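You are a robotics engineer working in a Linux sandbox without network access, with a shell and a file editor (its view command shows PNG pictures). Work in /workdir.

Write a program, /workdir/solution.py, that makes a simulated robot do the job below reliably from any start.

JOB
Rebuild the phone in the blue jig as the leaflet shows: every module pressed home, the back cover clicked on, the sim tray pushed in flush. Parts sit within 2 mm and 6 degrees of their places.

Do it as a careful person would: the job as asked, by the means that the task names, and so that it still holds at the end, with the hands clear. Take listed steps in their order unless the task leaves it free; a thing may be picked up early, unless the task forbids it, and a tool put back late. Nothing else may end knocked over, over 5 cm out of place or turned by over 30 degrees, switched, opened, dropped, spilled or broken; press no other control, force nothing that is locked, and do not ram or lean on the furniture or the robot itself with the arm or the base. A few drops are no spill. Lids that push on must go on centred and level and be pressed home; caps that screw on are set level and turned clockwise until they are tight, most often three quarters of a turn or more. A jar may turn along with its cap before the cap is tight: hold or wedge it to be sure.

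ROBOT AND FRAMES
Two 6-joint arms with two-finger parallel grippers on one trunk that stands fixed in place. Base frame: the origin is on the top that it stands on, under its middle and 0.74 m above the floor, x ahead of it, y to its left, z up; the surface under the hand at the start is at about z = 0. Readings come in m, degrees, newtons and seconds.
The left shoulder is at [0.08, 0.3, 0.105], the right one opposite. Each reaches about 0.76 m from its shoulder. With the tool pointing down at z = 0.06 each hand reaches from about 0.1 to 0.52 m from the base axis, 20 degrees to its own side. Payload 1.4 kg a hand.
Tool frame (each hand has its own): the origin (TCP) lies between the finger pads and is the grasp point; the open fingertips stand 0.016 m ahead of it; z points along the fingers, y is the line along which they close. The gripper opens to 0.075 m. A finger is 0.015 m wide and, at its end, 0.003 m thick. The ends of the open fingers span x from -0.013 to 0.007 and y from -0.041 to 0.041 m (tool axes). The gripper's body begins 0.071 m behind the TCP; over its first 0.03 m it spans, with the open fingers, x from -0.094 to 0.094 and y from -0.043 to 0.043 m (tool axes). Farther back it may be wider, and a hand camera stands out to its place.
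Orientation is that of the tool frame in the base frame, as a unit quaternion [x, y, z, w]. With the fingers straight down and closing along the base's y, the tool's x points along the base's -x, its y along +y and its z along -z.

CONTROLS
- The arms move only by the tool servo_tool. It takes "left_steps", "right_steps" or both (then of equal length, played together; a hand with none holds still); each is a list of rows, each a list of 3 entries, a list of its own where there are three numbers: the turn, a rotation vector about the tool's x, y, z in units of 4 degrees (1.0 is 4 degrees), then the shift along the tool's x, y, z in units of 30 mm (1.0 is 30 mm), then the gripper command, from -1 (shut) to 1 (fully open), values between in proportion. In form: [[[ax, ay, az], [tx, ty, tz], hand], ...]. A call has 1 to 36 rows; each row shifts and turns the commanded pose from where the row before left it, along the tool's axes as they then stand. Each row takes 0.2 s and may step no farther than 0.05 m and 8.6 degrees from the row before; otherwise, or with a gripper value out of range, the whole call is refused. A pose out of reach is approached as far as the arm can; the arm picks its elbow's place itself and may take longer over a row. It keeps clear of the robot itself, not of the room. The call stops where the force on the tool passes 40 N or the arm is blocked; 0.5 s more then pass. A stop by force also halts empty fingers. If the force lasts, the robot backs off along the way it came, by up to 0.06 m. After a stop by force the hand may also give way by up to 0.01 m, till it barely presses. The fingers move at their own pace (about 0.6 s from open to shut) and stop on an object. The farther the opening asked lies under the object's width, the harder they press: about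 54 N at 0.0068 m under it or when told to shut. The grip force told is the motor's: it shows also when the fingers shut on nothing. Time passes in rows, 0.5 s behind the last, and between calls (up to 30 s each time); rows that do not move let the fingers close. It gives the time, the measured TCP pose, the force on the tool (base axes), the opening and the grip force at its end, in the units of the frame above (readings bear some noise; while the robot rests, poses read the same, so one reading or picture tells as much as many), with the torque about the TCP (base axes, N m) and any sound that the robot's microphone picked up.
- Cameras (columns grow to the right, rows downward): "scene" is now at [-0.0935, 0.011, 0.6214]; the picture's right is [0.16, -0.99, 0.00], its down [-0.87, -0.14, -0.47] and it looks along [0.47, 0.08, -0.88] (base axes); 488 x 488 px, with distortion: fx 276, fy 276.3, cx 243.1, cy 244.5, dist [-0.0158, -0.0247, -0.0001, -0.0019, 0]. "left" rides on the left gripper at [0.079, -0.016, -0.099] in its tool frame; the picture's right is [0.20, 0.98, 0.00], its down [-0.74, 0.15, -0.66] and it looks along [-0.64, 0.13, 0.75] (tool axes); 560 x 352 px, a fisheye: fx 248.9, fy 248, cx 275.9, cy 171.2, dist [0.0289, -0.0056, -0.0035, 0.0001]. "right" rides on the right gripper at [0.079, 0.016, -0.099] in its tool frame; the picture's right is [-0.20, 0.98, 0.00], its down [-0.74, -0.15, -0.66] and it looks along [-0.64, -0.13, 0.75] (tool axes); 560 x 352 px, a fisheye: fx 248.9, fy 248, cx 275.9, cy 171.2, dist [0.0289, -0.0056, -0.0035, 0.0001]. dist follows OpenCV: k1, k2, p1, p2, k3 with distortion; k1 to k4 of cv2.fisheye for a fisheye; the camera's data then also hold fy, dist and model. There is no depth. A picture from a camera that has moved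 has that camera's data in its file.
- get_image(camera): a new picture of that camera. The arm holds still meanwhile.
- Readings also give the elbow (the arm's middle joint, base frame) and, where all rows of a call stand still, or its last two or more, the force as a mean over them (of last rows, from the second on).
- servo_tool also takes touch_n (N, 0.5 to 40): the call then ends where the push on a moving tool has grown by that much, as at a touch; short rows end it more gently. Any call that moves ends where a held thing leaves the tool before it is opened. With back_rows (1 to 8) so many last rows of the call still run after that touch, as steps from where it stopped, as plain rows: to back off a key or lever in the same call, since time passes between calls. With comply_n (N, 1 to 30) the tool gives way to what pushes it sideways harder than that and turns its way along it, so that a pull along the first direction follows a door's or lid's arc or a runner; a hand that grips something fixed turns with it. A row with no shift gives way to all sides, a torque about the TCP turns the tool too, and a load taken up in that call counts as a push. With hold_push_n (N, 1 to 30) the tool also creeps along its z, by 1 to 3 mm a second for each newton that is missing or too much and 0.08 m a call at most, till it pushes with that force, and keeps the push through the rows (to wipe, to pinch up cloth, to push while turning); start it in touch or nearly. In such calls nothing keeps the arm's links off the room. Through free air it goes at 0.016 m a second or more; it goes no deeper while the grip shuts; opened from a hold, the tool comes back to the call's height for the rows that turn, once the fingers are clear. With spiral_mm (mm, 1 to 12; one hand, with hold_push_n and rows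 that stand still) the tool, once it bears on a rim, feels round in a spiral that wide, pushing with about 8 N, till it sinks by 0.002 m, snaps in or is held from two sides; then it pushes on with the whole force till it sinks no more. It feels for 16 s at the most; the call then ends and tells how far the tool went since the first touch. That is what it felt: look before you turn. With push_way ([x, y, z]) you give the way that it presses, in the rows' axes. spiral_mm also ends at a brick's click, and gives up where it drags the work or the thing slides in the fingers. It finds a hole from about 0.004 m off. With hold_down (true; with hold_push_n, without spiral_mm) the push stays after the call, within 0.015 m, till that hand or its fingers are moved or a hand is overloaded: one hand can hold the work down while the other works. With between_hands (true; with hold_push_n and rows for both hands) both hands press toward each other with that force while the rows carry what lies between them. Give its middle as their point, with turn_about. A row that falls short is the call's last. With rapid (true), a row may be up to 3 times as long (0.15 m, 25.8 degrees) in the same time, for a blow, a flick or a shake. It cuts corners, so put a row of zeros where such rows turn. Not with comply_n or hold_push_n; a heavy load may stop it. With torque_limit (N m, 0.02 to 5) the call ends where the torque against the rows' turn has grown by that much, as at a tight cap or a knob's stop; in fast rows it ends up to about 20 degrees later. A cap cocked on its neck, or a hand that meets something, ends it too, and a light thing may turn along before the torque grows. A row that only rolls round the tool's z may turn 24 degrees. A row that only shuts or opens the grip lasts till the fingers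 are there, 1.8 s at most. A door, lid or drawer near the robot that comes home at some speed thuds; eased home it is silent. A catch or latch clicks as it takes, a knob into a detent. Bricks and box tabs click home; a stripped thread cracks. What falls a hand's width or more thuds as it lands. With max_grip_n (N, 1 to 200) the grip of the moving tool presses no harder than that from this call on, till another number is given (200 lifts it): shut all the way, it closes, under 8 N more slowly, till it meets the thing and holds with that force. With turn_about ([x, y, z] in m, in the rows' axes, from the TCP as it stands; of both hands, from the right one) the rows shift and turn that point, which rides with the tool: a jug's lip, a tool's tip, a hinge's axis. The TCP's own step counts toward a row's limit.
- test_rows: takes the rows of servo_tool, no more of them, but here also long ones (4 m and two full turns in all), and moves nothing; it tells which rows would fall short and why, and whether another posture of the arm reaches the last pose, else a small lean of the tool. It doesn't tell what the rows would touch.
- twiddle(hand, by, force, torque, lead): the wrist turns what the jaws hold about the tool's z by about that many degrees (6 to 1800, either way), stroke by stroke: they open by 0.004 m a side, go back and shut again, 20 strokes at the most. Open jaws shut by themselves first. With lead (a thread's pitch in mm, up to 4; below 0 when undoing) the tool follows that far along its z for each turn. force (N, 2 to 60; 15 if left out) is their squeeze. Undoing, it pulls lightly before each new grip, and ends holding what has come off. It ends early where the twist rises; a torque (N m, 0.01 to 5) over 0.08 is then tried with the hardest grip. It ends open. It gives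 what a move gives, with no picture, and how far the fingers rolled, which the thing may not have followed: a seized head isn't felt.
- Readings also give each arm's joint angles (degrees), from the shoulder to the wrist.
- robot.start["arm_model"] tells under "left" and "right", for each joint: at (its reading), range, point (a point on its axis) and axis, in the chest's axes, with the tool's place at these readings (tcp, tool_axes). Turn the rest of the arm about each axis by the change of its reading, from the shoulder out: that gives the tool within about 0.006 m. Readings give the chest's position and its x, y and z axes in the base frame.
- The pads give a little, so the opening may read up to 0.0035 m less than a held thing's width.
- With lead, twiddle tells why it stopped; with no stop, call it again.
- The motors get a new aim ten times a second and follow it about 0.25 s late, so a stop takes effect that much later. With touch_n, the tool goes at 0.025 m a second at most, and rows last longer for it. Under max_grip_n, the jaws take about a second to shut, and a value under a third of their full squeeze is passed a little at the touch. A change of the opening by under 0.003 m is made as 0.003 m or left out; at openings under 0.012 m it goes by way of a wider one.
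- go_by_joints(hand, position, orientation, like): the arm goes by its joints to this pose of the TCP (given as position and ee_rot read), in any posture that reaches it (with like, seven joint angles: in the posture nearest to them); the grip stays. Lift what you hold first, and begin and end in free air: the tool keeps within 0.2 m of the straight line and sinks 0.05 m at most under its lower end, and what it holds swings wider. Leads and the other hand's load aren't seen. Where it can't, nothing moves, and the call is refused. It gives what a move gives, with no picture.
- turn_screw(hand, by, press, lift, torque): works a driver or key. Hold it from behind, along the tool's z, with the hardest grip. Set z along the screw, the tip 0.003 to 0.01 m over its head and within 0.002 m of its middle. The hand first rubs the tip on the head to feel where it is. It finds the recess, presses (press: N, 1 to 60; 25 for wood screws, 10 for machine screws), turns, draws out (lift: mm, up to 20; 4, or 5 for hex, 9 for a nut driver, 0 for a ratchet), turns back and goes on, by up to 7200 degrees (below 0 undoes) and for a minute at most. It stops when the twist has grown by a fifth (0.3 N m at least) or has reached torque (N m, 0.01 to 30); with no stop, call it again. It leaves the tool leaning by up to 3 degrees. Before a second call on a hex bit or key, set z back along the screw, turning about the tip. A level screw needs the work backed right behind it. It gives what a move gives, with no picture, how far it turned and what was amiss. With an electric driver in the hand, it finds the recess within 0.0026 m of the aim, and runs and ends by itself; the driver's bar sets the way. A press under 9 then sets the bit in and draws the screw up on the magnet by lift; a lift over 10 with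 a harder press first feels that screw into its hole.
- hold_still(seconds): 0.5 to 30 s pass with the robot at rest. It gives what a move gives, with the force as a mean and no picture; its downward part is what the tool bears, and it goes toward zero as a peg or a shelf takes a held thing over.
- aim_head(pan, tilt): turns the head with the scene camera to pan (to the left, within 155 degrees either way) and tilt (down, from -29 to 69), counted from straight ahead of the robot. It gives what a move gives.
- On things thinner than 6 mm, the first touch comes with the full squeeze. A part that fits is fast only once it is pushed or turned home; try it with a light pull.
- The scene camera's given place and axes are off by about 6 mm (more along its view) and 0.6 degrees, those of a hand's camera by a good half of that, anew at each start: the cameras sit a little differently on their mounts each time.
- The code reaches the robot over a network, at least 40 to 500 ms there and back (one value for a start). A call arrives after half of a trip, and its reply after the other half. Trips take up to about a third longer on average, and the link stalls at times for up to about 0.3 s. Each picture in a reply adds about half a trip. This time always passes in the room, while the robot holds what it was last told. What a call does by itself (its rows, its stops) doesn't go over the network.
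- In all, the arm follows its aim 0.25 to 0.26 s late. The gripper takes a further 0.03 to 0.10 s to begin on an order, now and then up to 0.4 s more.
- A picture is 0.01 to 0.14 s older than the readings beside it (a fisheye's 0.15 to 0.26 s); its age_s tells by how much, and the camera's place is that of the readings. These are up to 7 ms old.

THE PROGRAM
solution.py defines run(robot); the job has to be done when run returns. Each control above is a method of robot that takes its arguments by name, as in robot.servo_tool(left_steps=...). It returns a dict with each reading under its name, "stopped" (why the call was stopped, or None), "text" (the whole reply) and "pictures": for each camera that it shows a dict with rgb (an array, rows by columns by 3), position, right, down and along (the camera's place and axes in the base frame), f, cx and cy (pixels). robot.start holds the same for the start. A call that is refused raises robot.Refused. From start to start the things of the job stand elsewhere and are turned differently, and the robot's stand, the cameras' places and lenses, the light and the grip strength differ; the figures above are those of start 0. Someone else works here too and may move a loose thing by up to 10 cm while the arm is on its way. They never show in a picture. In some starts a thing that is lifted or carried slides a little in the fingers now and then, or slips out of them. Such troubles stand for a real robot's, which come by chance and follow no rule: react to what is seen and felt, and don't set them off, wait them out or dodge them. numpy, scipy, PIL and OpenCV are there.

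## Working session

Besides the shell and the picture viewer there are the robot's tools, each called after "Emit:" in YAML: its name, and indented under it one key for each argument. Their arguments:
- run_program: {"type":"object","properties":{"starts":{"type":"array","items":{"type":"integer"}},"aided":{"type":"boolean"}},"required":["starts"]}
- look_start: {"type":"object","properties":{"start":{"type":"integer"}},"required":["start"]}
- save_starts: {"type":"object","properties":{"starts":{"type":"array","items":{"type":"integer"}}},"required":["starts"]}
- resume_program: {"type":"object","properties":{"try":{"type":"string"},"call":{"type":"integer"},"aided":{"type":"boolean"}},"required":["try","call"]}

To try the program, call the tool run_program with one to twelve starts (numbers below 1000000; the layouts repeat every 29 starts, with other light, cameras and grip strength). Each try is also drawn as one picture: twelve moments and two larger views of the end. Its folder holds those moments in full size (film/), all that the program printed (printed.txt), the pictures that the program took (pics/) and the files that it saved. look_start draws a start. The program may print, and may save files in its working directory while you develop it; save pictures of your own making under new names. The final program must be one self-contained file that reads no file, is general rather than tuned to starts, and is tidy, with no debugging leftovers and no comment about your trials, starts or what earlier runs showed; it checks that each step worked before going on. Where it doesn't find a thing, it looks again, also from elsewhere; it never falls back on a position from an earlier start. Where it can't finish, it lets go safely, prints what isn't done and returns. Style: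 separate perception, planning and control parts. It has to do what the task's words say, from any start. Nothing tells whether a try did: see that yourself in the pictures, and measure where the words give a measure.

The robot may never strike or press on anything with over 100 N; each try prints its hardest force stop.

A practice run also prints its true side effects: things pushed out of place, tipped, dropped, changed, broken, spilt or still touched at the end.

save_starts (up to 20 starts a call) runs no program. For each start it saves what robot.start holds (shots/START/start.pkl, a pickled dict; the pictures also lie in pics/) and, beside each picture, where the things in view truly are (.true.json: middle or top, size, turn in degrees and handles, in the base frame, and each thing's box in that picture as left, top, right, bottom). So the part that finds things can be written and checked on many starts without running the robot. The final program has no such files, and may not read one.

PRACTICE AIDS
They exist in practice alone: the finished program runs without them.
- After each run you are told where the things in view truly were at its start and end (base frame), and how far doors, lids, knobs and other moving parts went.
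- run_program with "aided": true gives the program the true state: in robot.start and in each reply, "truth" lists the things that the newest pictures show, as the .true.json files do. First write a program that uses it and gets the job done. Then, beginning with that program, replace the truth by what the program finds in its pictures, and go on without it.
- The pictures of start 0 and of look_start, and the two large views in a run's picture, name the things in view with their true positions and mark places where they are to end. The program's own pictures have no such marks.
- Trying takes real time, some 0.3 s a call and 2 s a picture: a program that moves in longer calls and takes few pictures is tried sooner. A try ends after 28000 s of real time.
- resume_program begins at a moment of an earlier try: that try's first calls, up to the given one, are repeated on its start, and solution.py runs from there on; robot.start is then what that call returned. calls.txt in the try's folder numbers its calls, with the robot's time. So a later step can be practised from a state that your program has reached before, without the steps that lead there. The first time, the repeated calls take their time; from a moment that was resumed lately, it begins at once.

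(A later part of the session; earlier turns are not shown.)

```bash
cd /workdir && cat src/e_estimate.py src/f_scene.py
```

```text
# ----------------------------------------------------------------------------
# Perception: where the arms and the fixtures truly are.
# ----------------------------------------------------------------------------

class Chain:
    """The joints of one arm, as the robot describes them. Works on stacks of angles."""

    ELBOW_UP = (0, 20, 95, 65, 90, 0)

    def __init__(self, model, chest):
        self.used = np.linalg.norm(model["axis"], axis=1) > 0.5
        self.at, self.limits = (np.array(model[key], float)[self.used] for key in ("at", "range"))
        self.points = (np.array(model["point"])[self.used] + chest) * 1000
        self.axes = np.array(model["axis"])[self.used]
        self.axes /= np.linalg.norm(self.axes, axis=1, keepdims=True)
        self.screws = np.zeros((6, 4, 4))
        self.screws[:, :3, :3] = np.cross(np.eye(3), self.axes[:, None])
        self.screws[:, :3, 3] = np.cross(self.points, self.axes)
        self.tool = np.eye(4)
        self.tool[:3, :3] = Rotation.from_matrix(np.transpose(model["tool_axes"])).as_matrix()
        self.tool[:3, 3] = np.add(model["tcp"], chest) * 1000
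        self.roll_centre = pose(carry(inverse(self.tool), self.points[5]) * (1, 1, 0))

    def links(self, angles):
        frames = [np.broadcast_to(np.eye(4), np.shape(angles)[:-1] + (4, 4))]
        for screw, turn in zip(self.screws, np.moveaxis(np.radians(angles - self.at), -1, 0)[..., None, None]):
            frames.append(frames[-1] @ (np.eye(4) + np.sin(turn) * screw + (1 - np.cos(turn)) * (screw @ screw)))
        return frames

    def forward(self, angles):
        return self.links(angles)[-1] @ self.tool

    def solve(self, goals, seed=None):
        """Angles that put the tool at the goals, limits aside; nan where there are none."""
        shape, goals = np.shape(goals)[:-2], np.reshape(goals, (-1, 4, 4))
        angles = np.zeros((len(goals), 6)) + (self.ELBOW_UP if seed is None else seed)
        if seed is None:
            reach = goals[:, :3, 3] - self.points[0]
            angles[:, 0] = self.axes[0, 2] * np.degrees(np.arctan2(reach[:, 1], reach[:, 0]))
            left = turn_of(np.linalg.inv(self.forward(angles)) @ goals)
            angles[:, 5] = left @ self.tool[:3, :3].T @ self.axes[5]
        for _ in range(20):
            frames = self.links(angles)
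            tool = frames[-1] @ self.tool
            error = np.c_[goals[:, :3, 3] - tool[:, :3, 3], turn_of(goals @ np.linalg.inv(tool))]
            if abs(error).max() < 1e-4:
                break
            columns = []
            for frame, point, axis in zip(frames, self.points, self.axes):
                axis, lever = frame[:, :3, :3] @ axis, tool[:, :3, 3] - (frame @ [*point, 1])[:, :3]
                columns.append(np.c_[np.radians(np.cross(axis, lever)), axis])
            slope = np.stack(columns, 1)
            step = np.linalg.solve(slope @ slope.transpose(0, 2, 1) + 1e-4 * np.eye(6), slope @ error[..., None])[..., 0]
            angles += step / np.maximum(abs(step).max(1, keepdims=True) / 25, 1)
        angles[abs(error).max(1) > 0.05] = np.nan
        return wrap(angles).reshape(shape + (6,))

    def room(self, angles):
        """Degrees to the nearest joint limit."""
        return np.nan_to_num(np.minimum(angles - self.limits[:, 0], self.limits[:, 1] - angles).min(-1), nan=-180)


class Estimate:
    """Kalman filter over the arms' errors and the fixtures' places. An arm has joint
    offsets, a shifted foot, a shifted tip, and play that changes with each move."""

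    ARM_DOUBT = np.r_[[1.5] * 3, [2.5] * 3, 3, 3, 3, 0.8, 0.8, 0.3, 1.5, 1.5, 1.5, 0.4, 0.4, 0.4]
    PLAY = np.array([0.5, 0.5, 0.3, 0.18, 0.18, 0.18])
    MOST_SURPRISE = 8.0

    def __init__(self, chains):
        self.chains = chains
        things = [*FIXTURES, *(part.name for part in LEAFLET_ORDER)]
        sizes = {**dict.fromkeys(chains, 24), **dict.fromkeys(things, 4)}
        ends = np.cumsum(list(sizes.values()))
        self.slots = {name: np.arange(end - size, end) for (name, size), end in zip(sizes.items(), ends)}
        self.state = np.zeros(ends[-1])
        self.covariance = np.diag(np.r_[np.tile(np.r_[self.ARM_DOUBT, self.PLAY], len(chains)), np.ones(4 * len(things))] ** 2)

    def put(self, fixture, place, doubt=10.0):
        """Start anew with a fixture at a place that is known to some mm."""
        slot = self.slots[fixture]
        self.state[slot] = place[0, 3], place[1, 3], 0, yaw_of(place)
        self.covariance[slot] = self.covariance[:, slot] = 0
        self.covariance[slot, slot] = np.square([doubt, doubt, 0.3, 2.5])

    def place(self, fixture, state=None):
        return flat_pose(*(self.state if state is None else state)[self.slots[fixture]])

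    def _errors(self, side, state=None):
        offsets, foot, tip, play = (self.state if state is None else state)[self.slots[side]].reshape(4, 6)
        base = pose(self.chains[side].points[0])
        return offsets, base @ pose(foot[:3], foot[3:]) @ inverse(base), TIP_IN_TOOL @ pose(*(tip + play).reshape(2, 3))

    def tip(self, side, angles, state=None):
        """True pose of the fingertips at these joint readings."""
        offsets, foot, tip = self._errors(side, state)
        return foot @ self.chains[side].forward(angles + offsets) @ tip

    def angles(self, side, tips):
        """Joint readings at which the fingertips truly are at these poses."""
        offsets, foot, tip = self._errors(side)
        return self.chains[side].solve(inverse(foot) @ np.asarray(tips) @ inverse(tip)) - offsets

    def stir(self, side, distance):
        """A move of this length renews the play, the more the longer it is."""
        play, kept = self.slots[side][-6:], np.exp(-(distance / 40) ** 2)
        self.state[play] *= kept
        self.covariance[play] *= kept
        self.covariance[:, play] *= kept
        self.covariance[play, play] += max(1 - kept ** 2, 0.5) * self.PLAY ** 2

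    def _linearise(self, side, angles, fixture, seen):
        def misfit(state):
            return twist_of(inverse(self.tip(side, angles, state)) @ self.place(fixture, state) @ seen)
        error, slope = misfit(self.state), np.zeros((6, len(self.state)))
        for index in np.r_[self.slots[side], self.slots[fixture]]:
            slope[:, index] = (misfit(self.state + 0.01 * (np.arange(len(self.state)) == index)) - error) / 0.01
        return error, slope

    def doubt(self, side, angles, fixture):
        """Standard deviations of the tip's shift and turn relative to a fixture."""
        _, slope = self._linearise(side, angles, fixture, inverse(self.place(fixture)) @ self.tip(side, angles))
        return np.sqrt(np.diag(slope @ self.covariance @ slope.T))

    def observe(self, side, angles, fixture, seen, noise):
        """Take in the tip's pose in a fixture's frame, with its covariance in the tip's axes.
        A pose far from the expected one means that the fixture has moved."""
        error, slope = self._linearise(side, angles, fixture, seen)
        surprise = np.sqrt(error @ np.linalg.solve(slope @ self.covariance @ slope.T + noise, error))
        self.surprise = surprise  # dev
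        if surprise > self.MOST_SURPRISE:
            self.put(fixture, self.place(fixture))
        before = self.state.copy()
        for _ in range(2):
            error, slope = self._linearise(side, angles, fixture, seen)
            error += slope @ (before - self.state)
            gain = self.covariance @ slope.T @ np.linalg.inv(slope @ self.covariance @ slope.T + noise)
            self.state = before - gain @ error
        self.covariance -= gain @ slope @ self.covariance
        self.covariance = (self.covariance + self.covariance.T) / 2


# ----------------------------------------------------------------------------
# Perception: what lies where.
# ----------------------------------------------------------------------------

WORK_AREA = (40, 600, -450, 500)

# How far a part may be off in a look: shift and turn in its own axes.
LYING = (1.5, 1.5, 0.02, 0.05, 0.05, 4)
LANDED = (1.5, 1.5, 0.5, 3, 3, 5)
TUMBLED = (3, 3, 1, 10, 10, 10)
SLIDING = (3, 0.3, 0.1, 0.3, 1, 1)
HELD = (1.5, 0.1, 0.3, 0.2, 3, 0.3)  # in the tip's axes


@dataclass
class Whereabouts:
    """A part's pose on its `holder`: a fixture, a hand, or, where it lies loose, itself.
    It is `astray` where it has come to lie by chance."""
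    holder: str
    pose: np.ndarray
    astray: bool = False


@dataclass
class Sighting:
    """What a look showed: whether it found the fixture, and the part's pose on its holder if it found that."""
    fixture: bool
    part: np.ndarray = None


def least_turned(part, place, like):
    """Of the poses in which a part looks the same, the one most like another."""
    turn = yaw_of(inverse(place) @ like)
    return place @ flat_pose(0, 0, 0, turn - wrap(turn, part.symmetry))


def come_to_rest(part, place, eye, relief):
    """One camera cannot tell near from far: slide a pose along the line of sight
    until the part bears on what is under it. Where it can lie level there, it does."""
    ray = (place[:3, 3] - eye) / (eye[2] - place[2, 3])
    sinks = np.arange(-20, 20, 0.2)
    for frame in (flat_pose(*place[:3, 3], yaw_of(place)), place):
        points = carry(frame, part.sole) + sinks[:, None, None] * ray
        gaps = points[..., 2] - relief(points.reshape(-1, 3)).reshape(len(sinks), -1)
        free = gaps.min(1) > 0
        touches = np.flatnonzero(free[:-1] & ~free[1:])
        if len(touches) == 0:
            return place
        touch = touches[abs(sinks[touches]).argmin()]
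        bearing = part.sole[gaps[touch] < 0.5, :2]
        if frame is place or len(bearing) and (bearing.min(0) < -2).all() and (bearing.max(0) > 2).all():
            return pose(sinks[touch] * ray) @ frame


class Scene:
    GOOD_MATCH = 0.58
    CELL = 4

    def __init__(self, robot, estimate):
        self.robot, self.estimate = robot, estimate
        self.lens = Lens(robot.start["pictures"]["scene"])
        self.parts = {part: Whereabouts(part.rest, flat_pose(*part.post[:2], POST_TOP)) if part.rest else
                      Whereabouts(part.name, np.eye(4)) for part in LEAFLET_ORDER}
        self.head_turn = 0

    def solids_of(self, fixture, without=None):
        return FIXTURES.get(fixture, []) + [solid for part, where in self.parts.items()
                                            if where.holder == fixture and part is not without
                                            for solid in moved(part.solids, where.pose)]

    def place_of(self, part):
        return self.estimate.place(self.parts[part].holder) @ self.parts[part].pose

    def surroundings(self, part):
        """Solids and place of everything that is known to be on the table, a part aside."""
        names = [*FIXTURES, *(other.name for other, where in self.parts.items()
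                              if where.holder == other.name and other is not part)]
        return [(self.solids_of(name, part), self.estimate.place(name)) for name in names]

    def relief(self, part):
        """A function that tells how high a part's surroundings are under some points."""
        groups = self.surroundings(part)
        return lambda points: np.max([surface(solids, carry(inverse(place), points)[:, :2]) for solids, place in groups], 0)

    def note(self, part, place, doubt=3.0):
        """Record that a part lies astray at a place."""
        for holder, solids in FIXTURES.items():
            if (abs((inverse(self.estimate.place(holder)) @ place)[:2, 3]) < solids[0].cage[-1, :2] + 10).all():
                break
        else:
            holder = part.name
            self.estimate.put(holder, place, doubt)
        self.parts[part] = Whereabouts(holder, inverse(self.estimate.place(holder)) @ place, True)

    def overview(self, turn=0):
        """A picture from the scene camera, with the head turned so far from where it began."""
        if turn != self.head_turn:
            pan, tilt = self.robot.start["head pan, tilt"]
            self.robot.aim_head(pan=pan + turn, tilt=tilt)
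            self.head_turn = turn
        return self.robot.get_image(camera="scene")["pictures"]["scene"]

    def find_from_afar(self, picture, solids):
        """Where a large thing stands on the table in a picture of the scene camera, if it shows."""
        image, camera = picture["rgb"].astype(np.float32), camera_pose(picture)
        height = np.median([solid.points[:, 2].mean() for solid in solids])
        places = propose_places(self.lens, image, camera, solids, WORK_AREA, min(height, 16), 3, 3)
        bodies = [Body(solids, inverse(camera) @ flat_pose(x, y, 0, yaw), (8, 8, 0.5, 0.1, 0.1, 5))
                  for x, y, yaw, score in places if score > 0.75 * places[0][3]]
        for body in bodies:
            align_body(self.lens, image, [body], body, 5, 1)
            fit_bodies(self.lens, image, [body], 5)
        best = max(bodies, key=lambda body: body.match)
        log("afar", [(round(score, 2), round(body.match, 2), (camera @ body.pose)[:2, 3].round()) for body, (*_, score) in zip(bodies, places)])
        return camera @ best.pose if best.match > self.GOOD_MATCH else None

    def clearance(self, picture, part):
        """A function that tells how far table places are from everything but this part."""
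        seen, inside, _ = top_view(self.lens, picture["rgb"].astype(np.float32), camera_pose(picture), WORK_AREA, 0, self.CELL)
        hue = np.log(soften(seen, 0.8) + 20)
        hue -= hue.mean(-1, keepdims=True)
        bare = inside & (np.linalg.norm(hue - np.median(hue[inside], 0), axis=-1) < 0.13)
        cells = np.stack(np.mgrid[:bare.shape[0], :bare.shape[1]][::-1], -1) * self.CELL + WORK_AREA[::2]

        def covered(place, size):
            return (abs((cells - place[:2, 3]) @ place[:2, :2]) < np.divide(size, 2)).all(-1)

        bare |= covered(self.place_of(part), part.size[:2] + 30)
        for name, solids in FIXTURES.items():
            bare &= ~covered(self.estimate.place(name), np.ptp(solids[0].points, axis=0)[:2])
        distance = cv2.distanceTransform(np.pad(bare, 1).astype(np.uint8), cv2.DIST_L2, 5)[1:-1, 1:-1] * self.CELL

        def at(places):
            columns, rows = ((places[..., :2] - WORK_AREA[::2]) / self.CELL).round().astype(int).T
            return distance[rows.clip(0, len(distance) - 1), columns.clip(0, distance.shape[1] - 1)].T
        return at

    def calibrate(self, hand, image):
        """Find the open fingers in a picture of their own camera."""
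        fingers = Body(finger_solids(hand.opening), hand.mount, (5, 5, 5, 0.3, 0.3, 0.3), (0, 0, -10))
        palm = Body(PALM, hand.mount, mask=True)
        for reach, scale in ((24, 2), (6, 1)):
            align_body(hand.lens, image, [fingers, palm], fingers, reach, scale)
            palm.pose = fingers.pose
        fit_bodies(hand.lens, image, [fingers, palm], 8)
        if fingers.match > 0.75:
            hand.mount = fingers.pose
        return fingers.match > 0.75

    def _orient(self, hand, image, fixture, part, expected=True):
        """Fit a fixture to a hand's picture, and learn from that where the hand is. A part on it
        or in the hand is drawn where it is `expected`. Returns the fixture, the fingers and that part."""
        place, where = self.estimate.place(fixture), self.parts.get(part)
        apart = part is not None and fixture != part.name
        doubt = self.estimate.doubt(hand.side, hand.angles, fixture)
        shift, turn = max(2.0, 2 * doubt[:3].max()), max(1.0, 2 * doubt[3:].max())
        anchor = Body(self.solids_of(fixture, part if apart else None), inverse(hand.camera) @ place,
                      (shift,) * 3 + (turn,) * 3, (inverse(place) @ hand.tip)[:3, 3])
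        bodies = [anchor, Body(finger_solids(hand.opening, 0.3) + PALM, hand.mount, mask=True)]
        if apart and expected and where.holder == hand.side:
            bodies.append(Body(part.solids, hand.mount @ where.pose))
        for reach, scale in ((60, 3), (16, 2), (6, 1))[0 if shift > 9 else 1 if shift > 3 else 2:]:
            align_body(hand.lens, image, bodies, anchor, reach, scale)
        if apart and expected and where.holder == fixture:
            bodies.append(Body(part.solids, anchor.pose @ where.pose))
        fit_bodies(hand.lens, image, bodies, 5)
        if anchor.match > self.GOOD_MATCH:
            seen = inverse(anchor.pose) @ hand.mount
            axes = np.kron(np.eye(2), seen[:3, :3])
            noise = 9 * axes.T @ anchor.covariance @ axes + 0.04 ** 2 * np.eye(6)
            self.estimate.observe(hand.side, hand.angles, fixture, seen, noise)
        anchor.freedom = None
        self.last = image, bodies  # dev
        return bodies

    def _measure(self, hand, image, bodies, subject):
        """Fit one body among others to a hand's picture. Returns whether it is there."""
        if min(subject.freedom[:2]) > 2:
            align_body(hand.lens, image, bodies, subject, 7, 1)
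        fit_bodies(hand.lens, image, bodies, 6)
        subject.evidence = weigh_evidence(hand.lens, image, bodies, subject)
        return subject.match > 0.45 and subject.evidence > 0.1

    def look(self, hand, fixture, part=None, freedom=None):
        """Take a picture with a hand's camera, learn from it where the hand is relative to
        a fixture, and measure a part that is on that fixture or in the hand."""
        image = hand.picture()
        bodies = self._orient(hand, image, fixture, part)
        sighting = Sighting(bodies[0].match > self.GOOD_MATCH)
        if len(bodies) > 2:
            where, subject = self.parts[part], bodies[2]
            holder = hand.mount if where.holder == hand.side else bodies[0].pose
            subject.pose, subject.freedom = holder @ where.pose, freedom
            if self._measure(hand, image, bodies, subject):
                sighting.part = inverse(holder) @ subject.pose
        elif sighting.fixture and part is not None:
            sighting.part = self.parts[part].pose
        return sighting

    def search(self, hand, part, centre, radius):
        """Where a part lies face up near a place in a picture of a hand's camera, if it shows."""
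        image = hand.picture()
        nearest = min(FIXTURES, key=lambda name: np.linalg.norm(self.estimate.place(name)[:2, 3] - centre[:2]))
        fingers = self._orient(hand, image, nearest, part, False)[1]
        camera, relief = hand.camera, self.relief(part)
        known = [Body(solids, inverse(camera) @ place) for solids, place in self.surroundings(part)] + [fingers]
        drawn = Drawing(hand.lens, known, (slice(0, hand.lens.height), slice(0, hand.lens.width))).paint()
        strange = (image + 20) * ((np.float32(COLOURS["table"]) + 20) / (soften(drawn, 0.8) + 20)) ** 0.7 - 20
        area = np.repeat(centre[:2], 2) + (-radius, radius, -radius, radius)
        cell = np.clip(part.size.max() / 30, 0.8, 2.5)
        found = []
        for ground in (3, DECK):
            for x, y, yaw, _ in propose_places(hand.lens, strange, camera, part.solids, area, ground + part.top, cell, 5):
                place = come_to_rest(part, flat_pose(x, y, ground, yaw), camera[:3, 3], relief)
                if abs(place[2, 3] - ground) < 16 and place[2, 3] <= DECK + 8:
                    subject = Body(part.solids, inverse(camera) @ place, TUMBLED)
                    if self._measure(hand, image, known + [subject], subject):
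                        found.append(subject)
        log("search", [(round(body.match, 2), round(body.evidence, 2), (camera @ body.pose)[:3, 3].round(), round(yaw_of(camera @ body.pose)), round(tilt_of(camera @ body.pose))) for body in found])
        found = [body for body in found if body.match > 0.6 and body.match + body.evidence > 1.0]
        if not found:
            return None
        best = max(found, key=lambda body: body.match + body.evidence)
        return come_to_rest(part, camera @ best.pose, camera[:3, 3], relief)
```

```bash
cd /workdir && cat src/g_plan.py src/h_control.py src/i_job.py
```

```text
# ----------------------------------------------------------------------------
# Planning: which hand takes a part, and how.
# ----------------------------------------------------------------------------

class Trouble(Exception):
    """A step did not work."""


TRAVEL_HEIGHT = 52.0
SEARCH_HEIGHT = 80.0
LEAST_ROOM = 3.0
LEAST_OVERLAP = 1.4
LETTING_GO = 4.0


@dataclass
class Grasp:
    """A hand, its tip's pose in a part's frame, the part's width between the fingers, how much
    higher they could hold it, and their opening as they come down."""
    side: str
    pose: np.ndarray
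    width: float
    spare: float
    cost: float
    opening: float = WIDEST


def leaning_pose(point, yaw, pitch):
    """Tip pose whose lower corner is at the point's height."""
    return raised(hand_pose(point, yaw, pitch), 0.4 * TIP_LENGTH * abs(np.sin(np.radians(pitch))))


def headroom(relief, tip, narrowest, widest):
    """How far a tip pose must be raised for the fingers to clear the relief at these openings."""
    points = []
    for height in (0, 1, 2, 4, 7, 11, 16, 22, 30):
        along = np.arange(TIP_LENGTH / 2, -TIP_LENGTH / 2 - 0.9 * height - 0.1, -0.75)
        across = np.arange(narrowest / 2 + 0.3, widest / 2 + 3.5 + 0.19 * height, 0.5)
        points.append(np.stack(np.meshgrid(along, np.r_[across, -across], -height), -1).reshape(-1, 3))
    points = carry(tip, np.vstack(points))
    return float((relief(points) - points[:, 2]).max())


def strain(estimate, side, tips):
    """Cost of working at each set of tip poses; infinite where one is out of reach,
    at its own height or at that of travel."""
    tips = np.array([[[tip, at_height(tip, max(TRAVEL_HEIGHT, tip[2, 3]))] for tip in row] for row in tips])
    angles = estimate.angles(side, tips)
    room = estimate.chains[side].room(angles).min((1, 2))
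    stretch = np.nan_to_num(np.clip(85 - angles[..., 2], 0, None)).max((1, 2))
    return np.where(room < LEAST_ROOM, np.inf, 0.15 * stretch + np.clip(8 - room, 0, None))


def grasps(estimate, part, places):
    """The ways to hold a part at all of these places, best first."""
    yaws, pitches = {"y": (0, 180), "x": (90, -90)}, (0, 5, -5, 10, -10, 15, -15, 20, -20)
    if part is SIM_TRAY:
        yaws, pitches = {"y": (0,)}, (30, 25, 35, 20, 15)
    ways = []
    for rank, (axis, point, width) in enumerate(part.grips):
        flank = np.add(point, np.multiply((1, 0, 0) if axis == "x" else (0, 1, 0), width / 2 - 0.4))
        spare = part.height(flank) - point[2] - LEAST_OVERLAP
        ways += [(leaning_pose(point, yaw, pitch), width, spare, 10 * rank + 0.8 * abs(pitch - pitches[0]))
                 for yaw in yaws[axis] for pitch in pitches]
    found = []
    for side in estimate.chains:
        costs = strain(estimate, side, [[place @ way[0] for place in places] for way in ways])
        found += [Grasp(side, *way[:3], way[3] + cost) for way, cost in zip(ways, costs) if cost < np.inf]
    return sorted(found, key=lambda grasp: grasp.cost)


def with_room(grasp, place, relief):
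    """A grasp raised and narrowed until the fingers clear what is around the part; None if they cannot."""
    options = []
    for gap, handicap in ((8 + 0.1 * grasp.width, 0), (LETTING_GO, 0.5)):
        opening = min(grasp.width + gap, WIDEST)
        lift = max(headroom(relief, place @ grasp.pose, grasp.width, opening), 0)
        options.append((lift + handicap, lift, opening))
    _, lift, opening = min(options)
    if lift > grasp.spare:
        return None
    return replace(grasp, pose=raised(grasp.pose, lift), opening=opening)


def viewpoints(estimate, centre):
    """Hands and tip poses from which to search around a place, the easiest and most different first."""
    found = []
    for yaw in range(-180, 180, 45):
        tips = [flat_pose(*centre[:2], 0, yaw) @ hand_pose((-back, 0, SEARCH_HEIGHT), 0, pitch)
                for back, pitch in ((10, -20), (35, -10), (60, 0), (110, 0))]
        options = [(cost + 3 * rank, side, rank) for side in estimate.chains
                   for rank, cost in enumerate(strain(estimate, side, [[tip] for tip in tips]))]
        cost, side, rank = min(options)
        if cost < np.inf:
            found.append((cost + 10 * (yaw % 90 > 0), side, tips[rank]))
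    return [entry[1:] for entry in sorted(found, key=lambda entry: entry[0])]


def stopovers(estimate, part, here, seat, clearance):
    """Free places on the table to set a part down and take it anew, best first."""
    outline = np.array([(x, y, 0) for x in np.linspace(-0.5, 0.5, 5) for y in np.linspace(-0.5, 0.5, 9)]) * part.size
    shifts = sorted(np.mgrid[-300:301:15, -300:301:15].reshape(2, -1).T, key=np.linalg.norm)
    found = []
    for turn in (45, -45, 75, -75, 110, -110, 0):
        places = [flat_pose(*(here[:2, 3] + shift), 0, yaw_of(here) + turn) for shift in shifts]
        room = clearance(np.array([carry(place, outline) for place in places])).min(1)
        for place in [place for place, free in zip(places, room) if free > 20][:60:6]:
            legs = [grasps(estimate, part, ends) for ends in ((here, place), (place, seat))]
            if all(legs):
                found.append((legs[0][0].cost + legs[1][0].cost + 0.05 * np.linalg.norm(place[:2, 3] - here[:2, 3]), place))
    return [place for _, place in sorted(found, key=lambda entry: entry[0])]


def pushing_poses(seat):
    """Tip poses, with their sides, at which a corner of the shut fingers has pushed the tray home."""
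    end = carry(seat, (-SIM_TRAY.size[0] / 2, 0, 0.9))
    return [hand_pose(end, yaw_of(seat) + yaw, pitch) @ pose((TIP_LENGTH / 2, 0, 0))
            for yaw in (0, 15, -15, 30, -30) for pitch in (48, 54)]


# ----------------------------------------------------------------------------
# Control: one hand, moved in true coordinates.
# ----------------------------------------------------------------------------

class Hand:
    """The soft joints trail their command by a `slack`, which is tracked and allowed for.
    The first joint, which bears no weight, also trails its motor by some backlash."""

    ROWS_PER_CALL = 36
    BACKLASH = 0.13
    USUAL_SLACK = np.array([0.24, 0.3, 0.15, 0.1, 0.07, 0.08])
    STIFFNESS = np.array([24.4, 24.4, 24.4, 12.0, 12.0, 12.0])
    MOST_SLACK = np.array([0.7, 1.0, 1.0, 0.8, 0.5, 0.5])

    def __init__(self, robot, side, estimate):
        self.robot, self.side, self.estimate = robot, side, estimate
        self.chain = estimate.chains[side]
        self.sounds = []
        self._read(robot.start, robot.start[f"{side}_joint angles"][0])
        self.slack = np.zeros(6)
        picture = robot.start["pictures"][side]
        self.lens = Lens(picture)
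        self.mount = inverse(camera_pose(picture)) @ self.chain.forward(self.angles) @ TIP_IN_TOOL
        self.asked_opening = self.opening

    def _read(self, reply, swing):
        tool = np.eye(4)
        tool[:3, :3] = Rotation.from_quat(reply[f"{self.side}_ee_rot"]).as_matrix()
        tool[:3, 3] = np.multiply(reply[f"{self.side}_position"], 1000)
        self.angles = self.chain.solve(tool, np.array(reply[f"{self.side}_joint angles"])[self.chain.used])
        self.angles[0] += np.clip(swing - self.angles[0], -self.BACKLASH, self.BACKLASH)
        self.opening = reply[f"{self.side}_opening"] * 1000
        self.sounds += [sound for sound in ("snap", "pop") if sound in (reply.get("heard") or "")]

    @property
    def tip(self):
        return self.estimate.tip(self.side, self.angles)

    @property
    def camera(self):
        return self.tip @ inverse(self.mount)

    def picture(self):
        return self.robot.get_image(camera=self.side)["pictures"][self.side]["rgb"].astype(np.float32)

    def _rows(self, commands):
        grip = float(np.clip(2 * self.asked_opening / WIDEST - 1, -1, 1))
        tools = self.chain.forward(np.array([self.angles + self.slack, *commands]))
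        return {f"{self.side}_steps": [[(turn_of(step) / 4).tolist(), (step[:3, 3] / 30).tolist(), grip]
                                       for step in np.linalg.inv(tools[:-1]) @ tools[1:]]}

    def _play(self, commands, **options):
        """Run through joint commands, one to a row. Returns why it stopped early, if it did."""
        for first in range(0, len(commands), self.ROWS_PER_CALL):
            batch = commands[first:first + self.ROWS_PER_CALL]
            swing = self.angles[0]
            for command in batch:
                swing = np.clip(swing, command[0] - 3 * self.BACKLASH, command[0] + 3 * self.BACKLASH)
            reply = self.robot.servo_tool(**self._rows(batch), **options)
            self._read(reply, swing)
            if reply["stopped"] or "out of reach" in reply["text"]:
                self.slack = np.zeros(6)
                return reply["stopped"] or "out of reach"
            self.slack = batch[-1] - self.angles
        return None

    def _path(self, tips, pace, turning=7):
        """Joint angles that take the wrist along straight lines, turning the way that the joints allow."""
        ends = self.estimate.angles(self.side, tips)
        if np.isnan(ends).any():
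            raise Trouble(f"the {self.side} hand cannot reach so far")
        path = [self.angles]
        for end in ends:
            samples = self.chain.forward(np.linspace(path[-1], end, 9))
            steps = np.linalg.inv(samples[:-1]) @ samples[1:]
            length, turn = (8 * np.linalg.norm(part, axis=1).max() for part in (steps[:, :3, 3], turn_of(steps)))
            seeds = np.linspace(path[-1], end, int(max(length / pace, turn / turning)) + 2)
            line = self.chain.forward(seeds)
            guide = np.c_[(line @ self.chain.roll_centre)[:, :2, 3], line[:, 2, 3]]
            line[:, :3, 3] += np.linspace(guide[0], guide[-1], len(line)) - guide
            angles = self.chain.solve(line, seeds)
            path += list(np.where(np.isnan(angles), seeds, angles)[1:])

    def _lead(self, path):
        """Commands for a path: each joint is led by the slack that its direction takes."""
        slack, commands = self.slack.clip(-self.MOST_SLACK, self.MOST_SLACK), []
        for before, angles in zip(path, path[1:]):
            change = angles - before
            slack = slack + (np.sign(change) * self.USUAL_SLACK - slack) * np.minimum(abs(change) / 0.08, 1)
            commands.append(angles + slack)
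        return commands

    def can_reach(self, *tips):
        """Ask the robot whether the arm gets through these poses without meeting itself."""
        path = self._path(tips, 400, 40)[1:]
        return "fall short" not in self.robot.test_rows(**self._rows(path))["text"]

    def move(self, *tips, opening=None, pace=30.0, free=True):
        """Move through true tip poses. A move through `free` air also corrects the tracked slack."""
        if opening is not None:
            self.asked_opening = opening
        step = twist_of(inverse(self.tip) @ tips[-1])
        self.estimate.stir(self.side, np.linalg.norm(step[:3]) + 2 * np.linalg.norm(step[3:]))
        path = self._path(tips, pace)
        commands = self._lead(path)
        stopped = self._play(commands + commands[-1:])
        if stopped:
            raise Trouble(f"the {self.side} hand did not get through: {stopped}")
        if free:
            self.slack += 0.3 * (commands[-1] - path[-1] - self.slack)
            self.slack = self.slack.clip(-self.MOST_SLACK, self.MOST_SLACK)

    def miss(self, goal):
        """How far the tip is off a goal: sideways, and in height."""
        offset = self.tip[:3, 3] - goal[:3, 3]
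        return np.linalg.norm(offset[:2]), abs(offset[2])

    def settle(self, goal, tolerance, tries=8):
        """Move to a goal and correct by the readings until it is met (sideways, and in height)."""
        for _ in range(tries):
            if np.less(self.miss(goal), tolerance).all():
                break
            self.move(goal, pace=6)

    def grip(self, opening, force=None, ease=False):
        """Move the fingers alone. To `ease` is to stop pressing on what the hand touches as well."""
        self.asked_opening = opening
        self.estimate.stir(self.side, 5)
        command = self.angles + (0 if ease else self.slack)
        self._play([command] * (4 if force else 1), **({"max_grip_n": force} if force else {}))

    def push(self, forces, until=None):
        """Push on what the tip touches with one force after another, then ease off.
        With `until`, stop as soon as that sound is heard."""
        base, heard = self.angles + self.slack, len(self.sounds)
        tips = self.chain.forward(self.angles + 0.01 * np.eye(7, 6)) @ TIP_IN_TOOL
        commands = base + forces @ (tips[:6, :3, 3] - tips[6, :3, 3]).T / 0.01 / self.STIFFNESS
        for batch in commands[:, None] if until else [commands]:
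            ramps = zip([self.angles + self.slack, *batch], batch)
            if self._play([row for before, after in ramps for row in ((before + after) / 2, after, after)]):
                return
            if until in self.sounds[heard:]:
                break
        self._play(list(np.linspace(self.angles + self.slack, base, 5)[1:]) + [base])


# ----------------------------------------------------------------------------
# Control: the steps of the job.
# ----------------------------------------------------------------------------

LYING = (1.5, 1.5, 0.02, 0.05, 0.05, 4)
HELD = (1.5, 0.1, 0.3, 0.2, 3, 0.3)
LANDED = (1.5, 1.5, 0.5, 3, 3, 5)
SLIDING = (3, 0.3, 0.1, 0.3, 1, 1)
PROUD = 1.2
GRIP_FORCE = 15


class Job:
    def __init__(self, robot):
        self.robot = robot
        start = robot.start
        self.estimate = Estimate({side: Chain(start["arm_model"][side], start["chest position"]) for side in ("left", "right")})
        self.scene = Scene(robot, self.estimate)
        self.hands = {side: Hand(robot, side, self.estimate) for side in self.estimate.chains}
        self.busy = list(self.hands)

    def survey(self):
        for name in [*FIXTURES, BACK_COVER.name]:
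            self.scene.find_from_afar(self.robot.start["pictures"]["scene"], name)
        for hand in self.hands.values():
            self.scene.calibrate(hand, self.robot.start["pictures"][hand.side]["rgb"].astype(np.float32))

    def seat(self, part):
        return self.estimate.place("jig") @ flat_pose(*part.seat)

    def take_turn(self, side=None):
        """Clear the other hand, or both, out of the way."""
        for other in self.busy:
            if other != side:
                hand = self.hands[other]
                self.travel(hand, hand_pose((230, np.sign(hand.chain.points[0, 1]) * 350, 110), 0))
        self.busy = [side] if side else []
        return self.hands.get(side)

    def travel(self, hand, goal, opening=None):
        """Up, over and down to a goal."""
        route = [at_height(tip, TRAVEL_HEIGHT) for tip in (hand.tip, goal) if tip[2, 3] < TRAVEL_HEIGHT - 3]
        if hand.move(*route, goal, opening=opening):
            raise Trouble(f"the {hand.side} hand was stopped on its way")

    def look(self, hand, fixture, part=None, freedom=None):
        sighting = self.scene.look(hand, fixture, part, freedom)
        if not sighting.fixture:
            raise Trouble(f"the {fixture} is not where it was")
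        return sighting.part

    def align(self, hand, goal, look, tolerance, tries=4):
        """Move and look in turns until the hand is at a goal, which the looks may shift."""
        for _ in range(tries):
            hand.settle(goal(), np.multiply(tolerance, 0.8), pace=6)
            look()
            if np.less(hand.miss(goal()), tolerance).all():
                return True
        return False

    def reachable(self, side, tips):
        """Whether a hand can come down to all of these poses, with some room to spare."""
        hand, route = self.take_turn(side), []
        for tip in tips:
            inward = hand.chain.points[0] - tip[:3, 3]
            low = pose((*(6 * inward[:2] / np.linalg.norm(inward[:2])), -3)) @ tip
            route += [at_height(tip, TRAVEL_HEIGHT), low, at_height(tip, TRAVEL_HEIGHT)]
        return hand.can_reach(*route)

    def choose(self, part, places):
        for grasp in grasps(self.estimate, part, places)[:14]:
            if self.reachable(grasp.side, [place @ grasp.pose for place in places]):
                return grasp
        return None

    def pick(self, part, grasp):
        hand, where = self.take_turn(grasp.side), self.scene.parts[part]
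        fixture = where.holder

        def goal():
            return self.scene.place_of(part) @ grasp.pose

        def look():
            seen = self.look(hand, fixture, part, LYING)
            if seen is None:
                raise Trouble("it is not where it was")
            where.pose = seen

        self.travel(hand, at_height(goal(), TRAVEL_HEIGHT), min(grasp.width + 8 + 0.1 * grasp.width, WIDEST))
        look()
        hand.move(raised(goal(), part.size[2] - grasp.pose[2, 3] + 6))
        look()
        self.align(hand, goal, look, (0.9, 0.6))
        hand.grip(0, GRIP_FORCE, 4)
        if abs(hand.opening - grasp.width + 0.7) > 1.5:
            raise Trouble("the fingers missed it")
        self.scene.look(hand, fixture, part, LYING)
        off = twist_of(inverse(grasp.pose) @ inverse(self.scene.place_of(part)) @ hand.tip) * (1, 0, 1, 0, 1, 0)
        log("held off", off)
        self.scene.parts[part] = Whereabouts(hand.side, inverse(grasp.pose @ pose(off[:3], off[3:])))
        hand.move(raised(hand.tip, 12), pace=6)
        return hand

    def watch_load(self, hand, part):
        """Look at the jig, and see that the part is still in the fingers as it was."""
        where = self.scene.parts[part]
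        freedom = abs(np.kron(np.eye(2), where.pose[:3, :3].T)) @ HELD
        seen = self.look(hand, "jig", part, freedom)
        if hand.opening < 2:
            raise Trouble("it slipped out")
        if seen is not None:
            log("drift", (seen - where.pose)[:3, 3], turn_of(seen @ inverse(where.pose)))

    def place(self, hand, part, grasp):
        where = self.scene.parts[part]

        def goal(height):
            return raised(self.seat(part), height) @ inverse(where.pose)

        def look():
            self.watch_load(hand, part)

        self.travel(hand, at_height(goal(0), TRAVEL_HEIGHT - 5))
        look()
        room = headroom(self.scene.solids_of("jig"), flat_pose(*part.seat) @ inverse(where.pose), grasp.width, grasp.width + LETTING_GO)
        drop = max(PROUD * part.snaps, room)
        hover = max(drop + 2.5, 32.5 - part.seat[2])
        log("drop", drop, "hover", hover)
        hand.move(goal(hover + 3))
        for attempt in range(5):
            self.align(hand, lambda: goal(hover), look, (0.55, 1.2), 2)
            hand.move(goal(drop - 1), pace=2, free=False)
            for _ in range(2):
                if hand.tip[2, 3] > goal(drop + 0.7)[2, 3]:
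                    hand.move(goal(drop - 1), pace=2, free=False)
            look()
            log("landed", hand.tip[:3, 3] - goal(drop)[:3, 3])
            if hand.miss(goal(drop))[0] < 0.6 + 0.1 * attempt and hand.tip[2, 3] < goal(drop + 0.9 + 0.4 * attempt)[2, 3]:
                break
        hand.grip(grasp.width + LETTING_GO)
        self.scene.parts[part] = Whereabouts("jig", raised(flat_pose(*part.seat), PROUD * part.snaps))
        hand.move(raised(hand.tip, 12), pace=6)
        self.look(hand, "jig", part, LANDED)

    def set_down(self, hand, part, place):
        """Lay a held part on the table."""
        goal = place @ inverse(self.scene.parts[part].pose)
        self.travel(hand, raised(goal, 8))
        hand.move(raised(goal, -2), pace=2, free=False)
        self.estimate.put(part.name, hand.tip @ self.scene.parts[part].pose)
        self.scene.parts[part] = Whereabouts(part.name, np.eye(4))
        hand.grip(min(hand.opening + 10, WIDEST))
        hand.move(raised(hand.tip, 20), pace=8)

    def lean(self, hand, direction, forces):
        """Push with rising forces until a snap is heard, then ease off."""
        base = hand.angles + hand.slack
        for force in forces:
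            command = base + hand.leaning(np.multiply(direction, force))
            hand._play(list(np.linspace(hand.angles + hand.slack, command, 3)[1:]) + [command])
            snapped = "snap" in (hand.reply.get("heard") or "")
            if snapped or hand.reply["stopped"]:
                break
        if not hand.reply["stopped"]:
            hand._play(list(np.linspace(hand.angles + hand.slack, base, 5)[1:]) + [base])
        log("lean", force, snapped)
        return snapped

    def press(self, hand, part, grasp):
        def goal(height):
            return self.seat(part) @ pose((0, 0, part.top + height - grasp.pose[2, 3])) @ leaning(grasp) @ grasp.pose

        def leaning(grasp):
            return pose((0, 0, 0.4 * TIP_LENGTH * abs(grasp.pose[2, 0])))

        hand.move(goal(8), opening=0)
        if hand.opening > 2:
            hand.grip(0)
        self.align(hand, lambda: goal(4.5), lambda: self.look(hand, "jig"), (0.9, 1.5))
        hand.move(goal(-2), pace=3, free=False)
        log("touch", (hand.tip - goal(0))[:3, 3])
        snapped = self.lean(hand, (0, 0, -1), (9, 15, 21, 27, 33) if part.snaps else (10, 20))
        log("after", (hand.tip - goal(0))[:3, 3])
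        hand.move(raised(hand.tip, 15), pace=8)
        hand.grip(grasp.width + 8)
        self.scene.parts[part] = Whereabouts("jig", flat_pose(*part.seat))
        self.look(hand, "jig", part, LANDED)
        if part.snaps and not snapped:
            raise Trouble("it did not snap in")

    def insert(self, hand, part, grasp):
        """Put the tray's inner end into its slot. It is aimed high, since a blocked tip slides down."""
        where = self.scene.parts[part]

        def goal(out, height):
            return self.seat(part) @ pose((-part.size[0] - out, 0, height)) @ inverse(where.pose)

        def look():
            self.watch_load(hand, part)

        self.travel(hand, goal(14, 2))
        look()
        for height in (0.8, 1.8, 0.2, 2.5):
            self.align(hand, lambda: goal(5, height), look, (0.5, 0.6))
            for out in (2, -1, -4, -7):
                hand.move(goal(out, height), pace=2, free=False)
                log("insert", out, (hand.tip - goal(out, 0))[:3, 3])
            if np.less(hand.miss(goal(-7, 0)), (2.5, 2.2)).all():
                break
        else:
            raise Trouble("it does not go into its slot")
        hand.move(goal(-12, 0), pace=2, free=False)
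        self.scene.parts[part] = Whereabouts("jig", raised(flat_pose(*part.seat), 0) @ pose((12 - part.size[0], 0, 0)))
        hand.grip(grasp.width + LETTING_GO)
        hand.move(self.seat(part) @ pose((-24, 0, 0)) @ inverse(self.seat(part)) @ hand.tip, pace=6)
        self.look(hand, "jig", part, SLIDING)

    def push_flush(self, part):
        ways = [(side, tip) for tip in pushing_poses(flat_pose(*part.seat)) for side in sorted(self.hands, key=lambda side: side not in self.busy)]
        for side, tip in ways:
            def goal(out):
                return self.estimate.place("jig") @ pose((-out, 0, 0)) @ tip
            if strain(self.estimate, side, [[goal(26), goal(0)]])[0] < np.inf and self.reachable(side, [goal(26)]):
                break
        else:
            raise Trouble("no hand can push it")
        hand = self.hands[side]
        if hand.miss(goal(26))[0] < 30:
            hand.move(goal(26), opening=0)
        else:
            self.travel(hand, goal(26), 0)
        self.align(hand, lambda: goal(23), lambda: self.look(hand, "jig"), (1, 1))
        for out in (17, 11, 5, -2):
            hand.move(goal(out), pace=2, free=False)
        self.lean(hand, self.estimate.place("jig")[:3, 0], (5, 10))
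        log("pushed", (hand.tip - goal(0))[:3, 3])
        hand.move(goal(15), pace=6)
        hand.grip(45)
        self.scene.parts[part] = Whereabouts("jig", flat_pose(*part.seat))
        self.look(hand, "jig", part, SLIDING)

    def fetch(self, part):
        """Take a part so that it can be put in, by way of a stopover if the wrist cannot turn that far."""
        for _ in range(3):
            here, seat = self.scene.place_of(part), self.seat(part)
            if part is SIM_TRAY:
                seat = seat @ pose((-part.size[0] - 10, 0, 0))
            grasp = self.choose(part, [here, seat])
            if grasp:
                return self.pick(part, grasp), grasp
            self.take_turn()
            clearance = self.scene.clearance(self.scene.overview(), part)
            for place in stopovers(self.estimate, part, here, seat, clearance)[:8]:
                grasp = self.choose(part, [place, seat]) and self.choose(part, [here, place])
                if grasp:
                    self.set_down(self.pick(part, grasp), part, place)
                    break
        raise Trouble("no hand can reach it")

    def fit_in(self, part):
        if part is BACK_COVER:
            self.take_turn()
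            self.scene.find_from_afar(self.scene.overview(), part.name)
        hand, grasp = self.fetch(part)
        if part is SIM_TRAY:
            self.insert(hand, part, grasp)
            self.push_flush(part)
        else:
            self.place(hand, part, grasp)
            self.press(hand, part, grasp)
```

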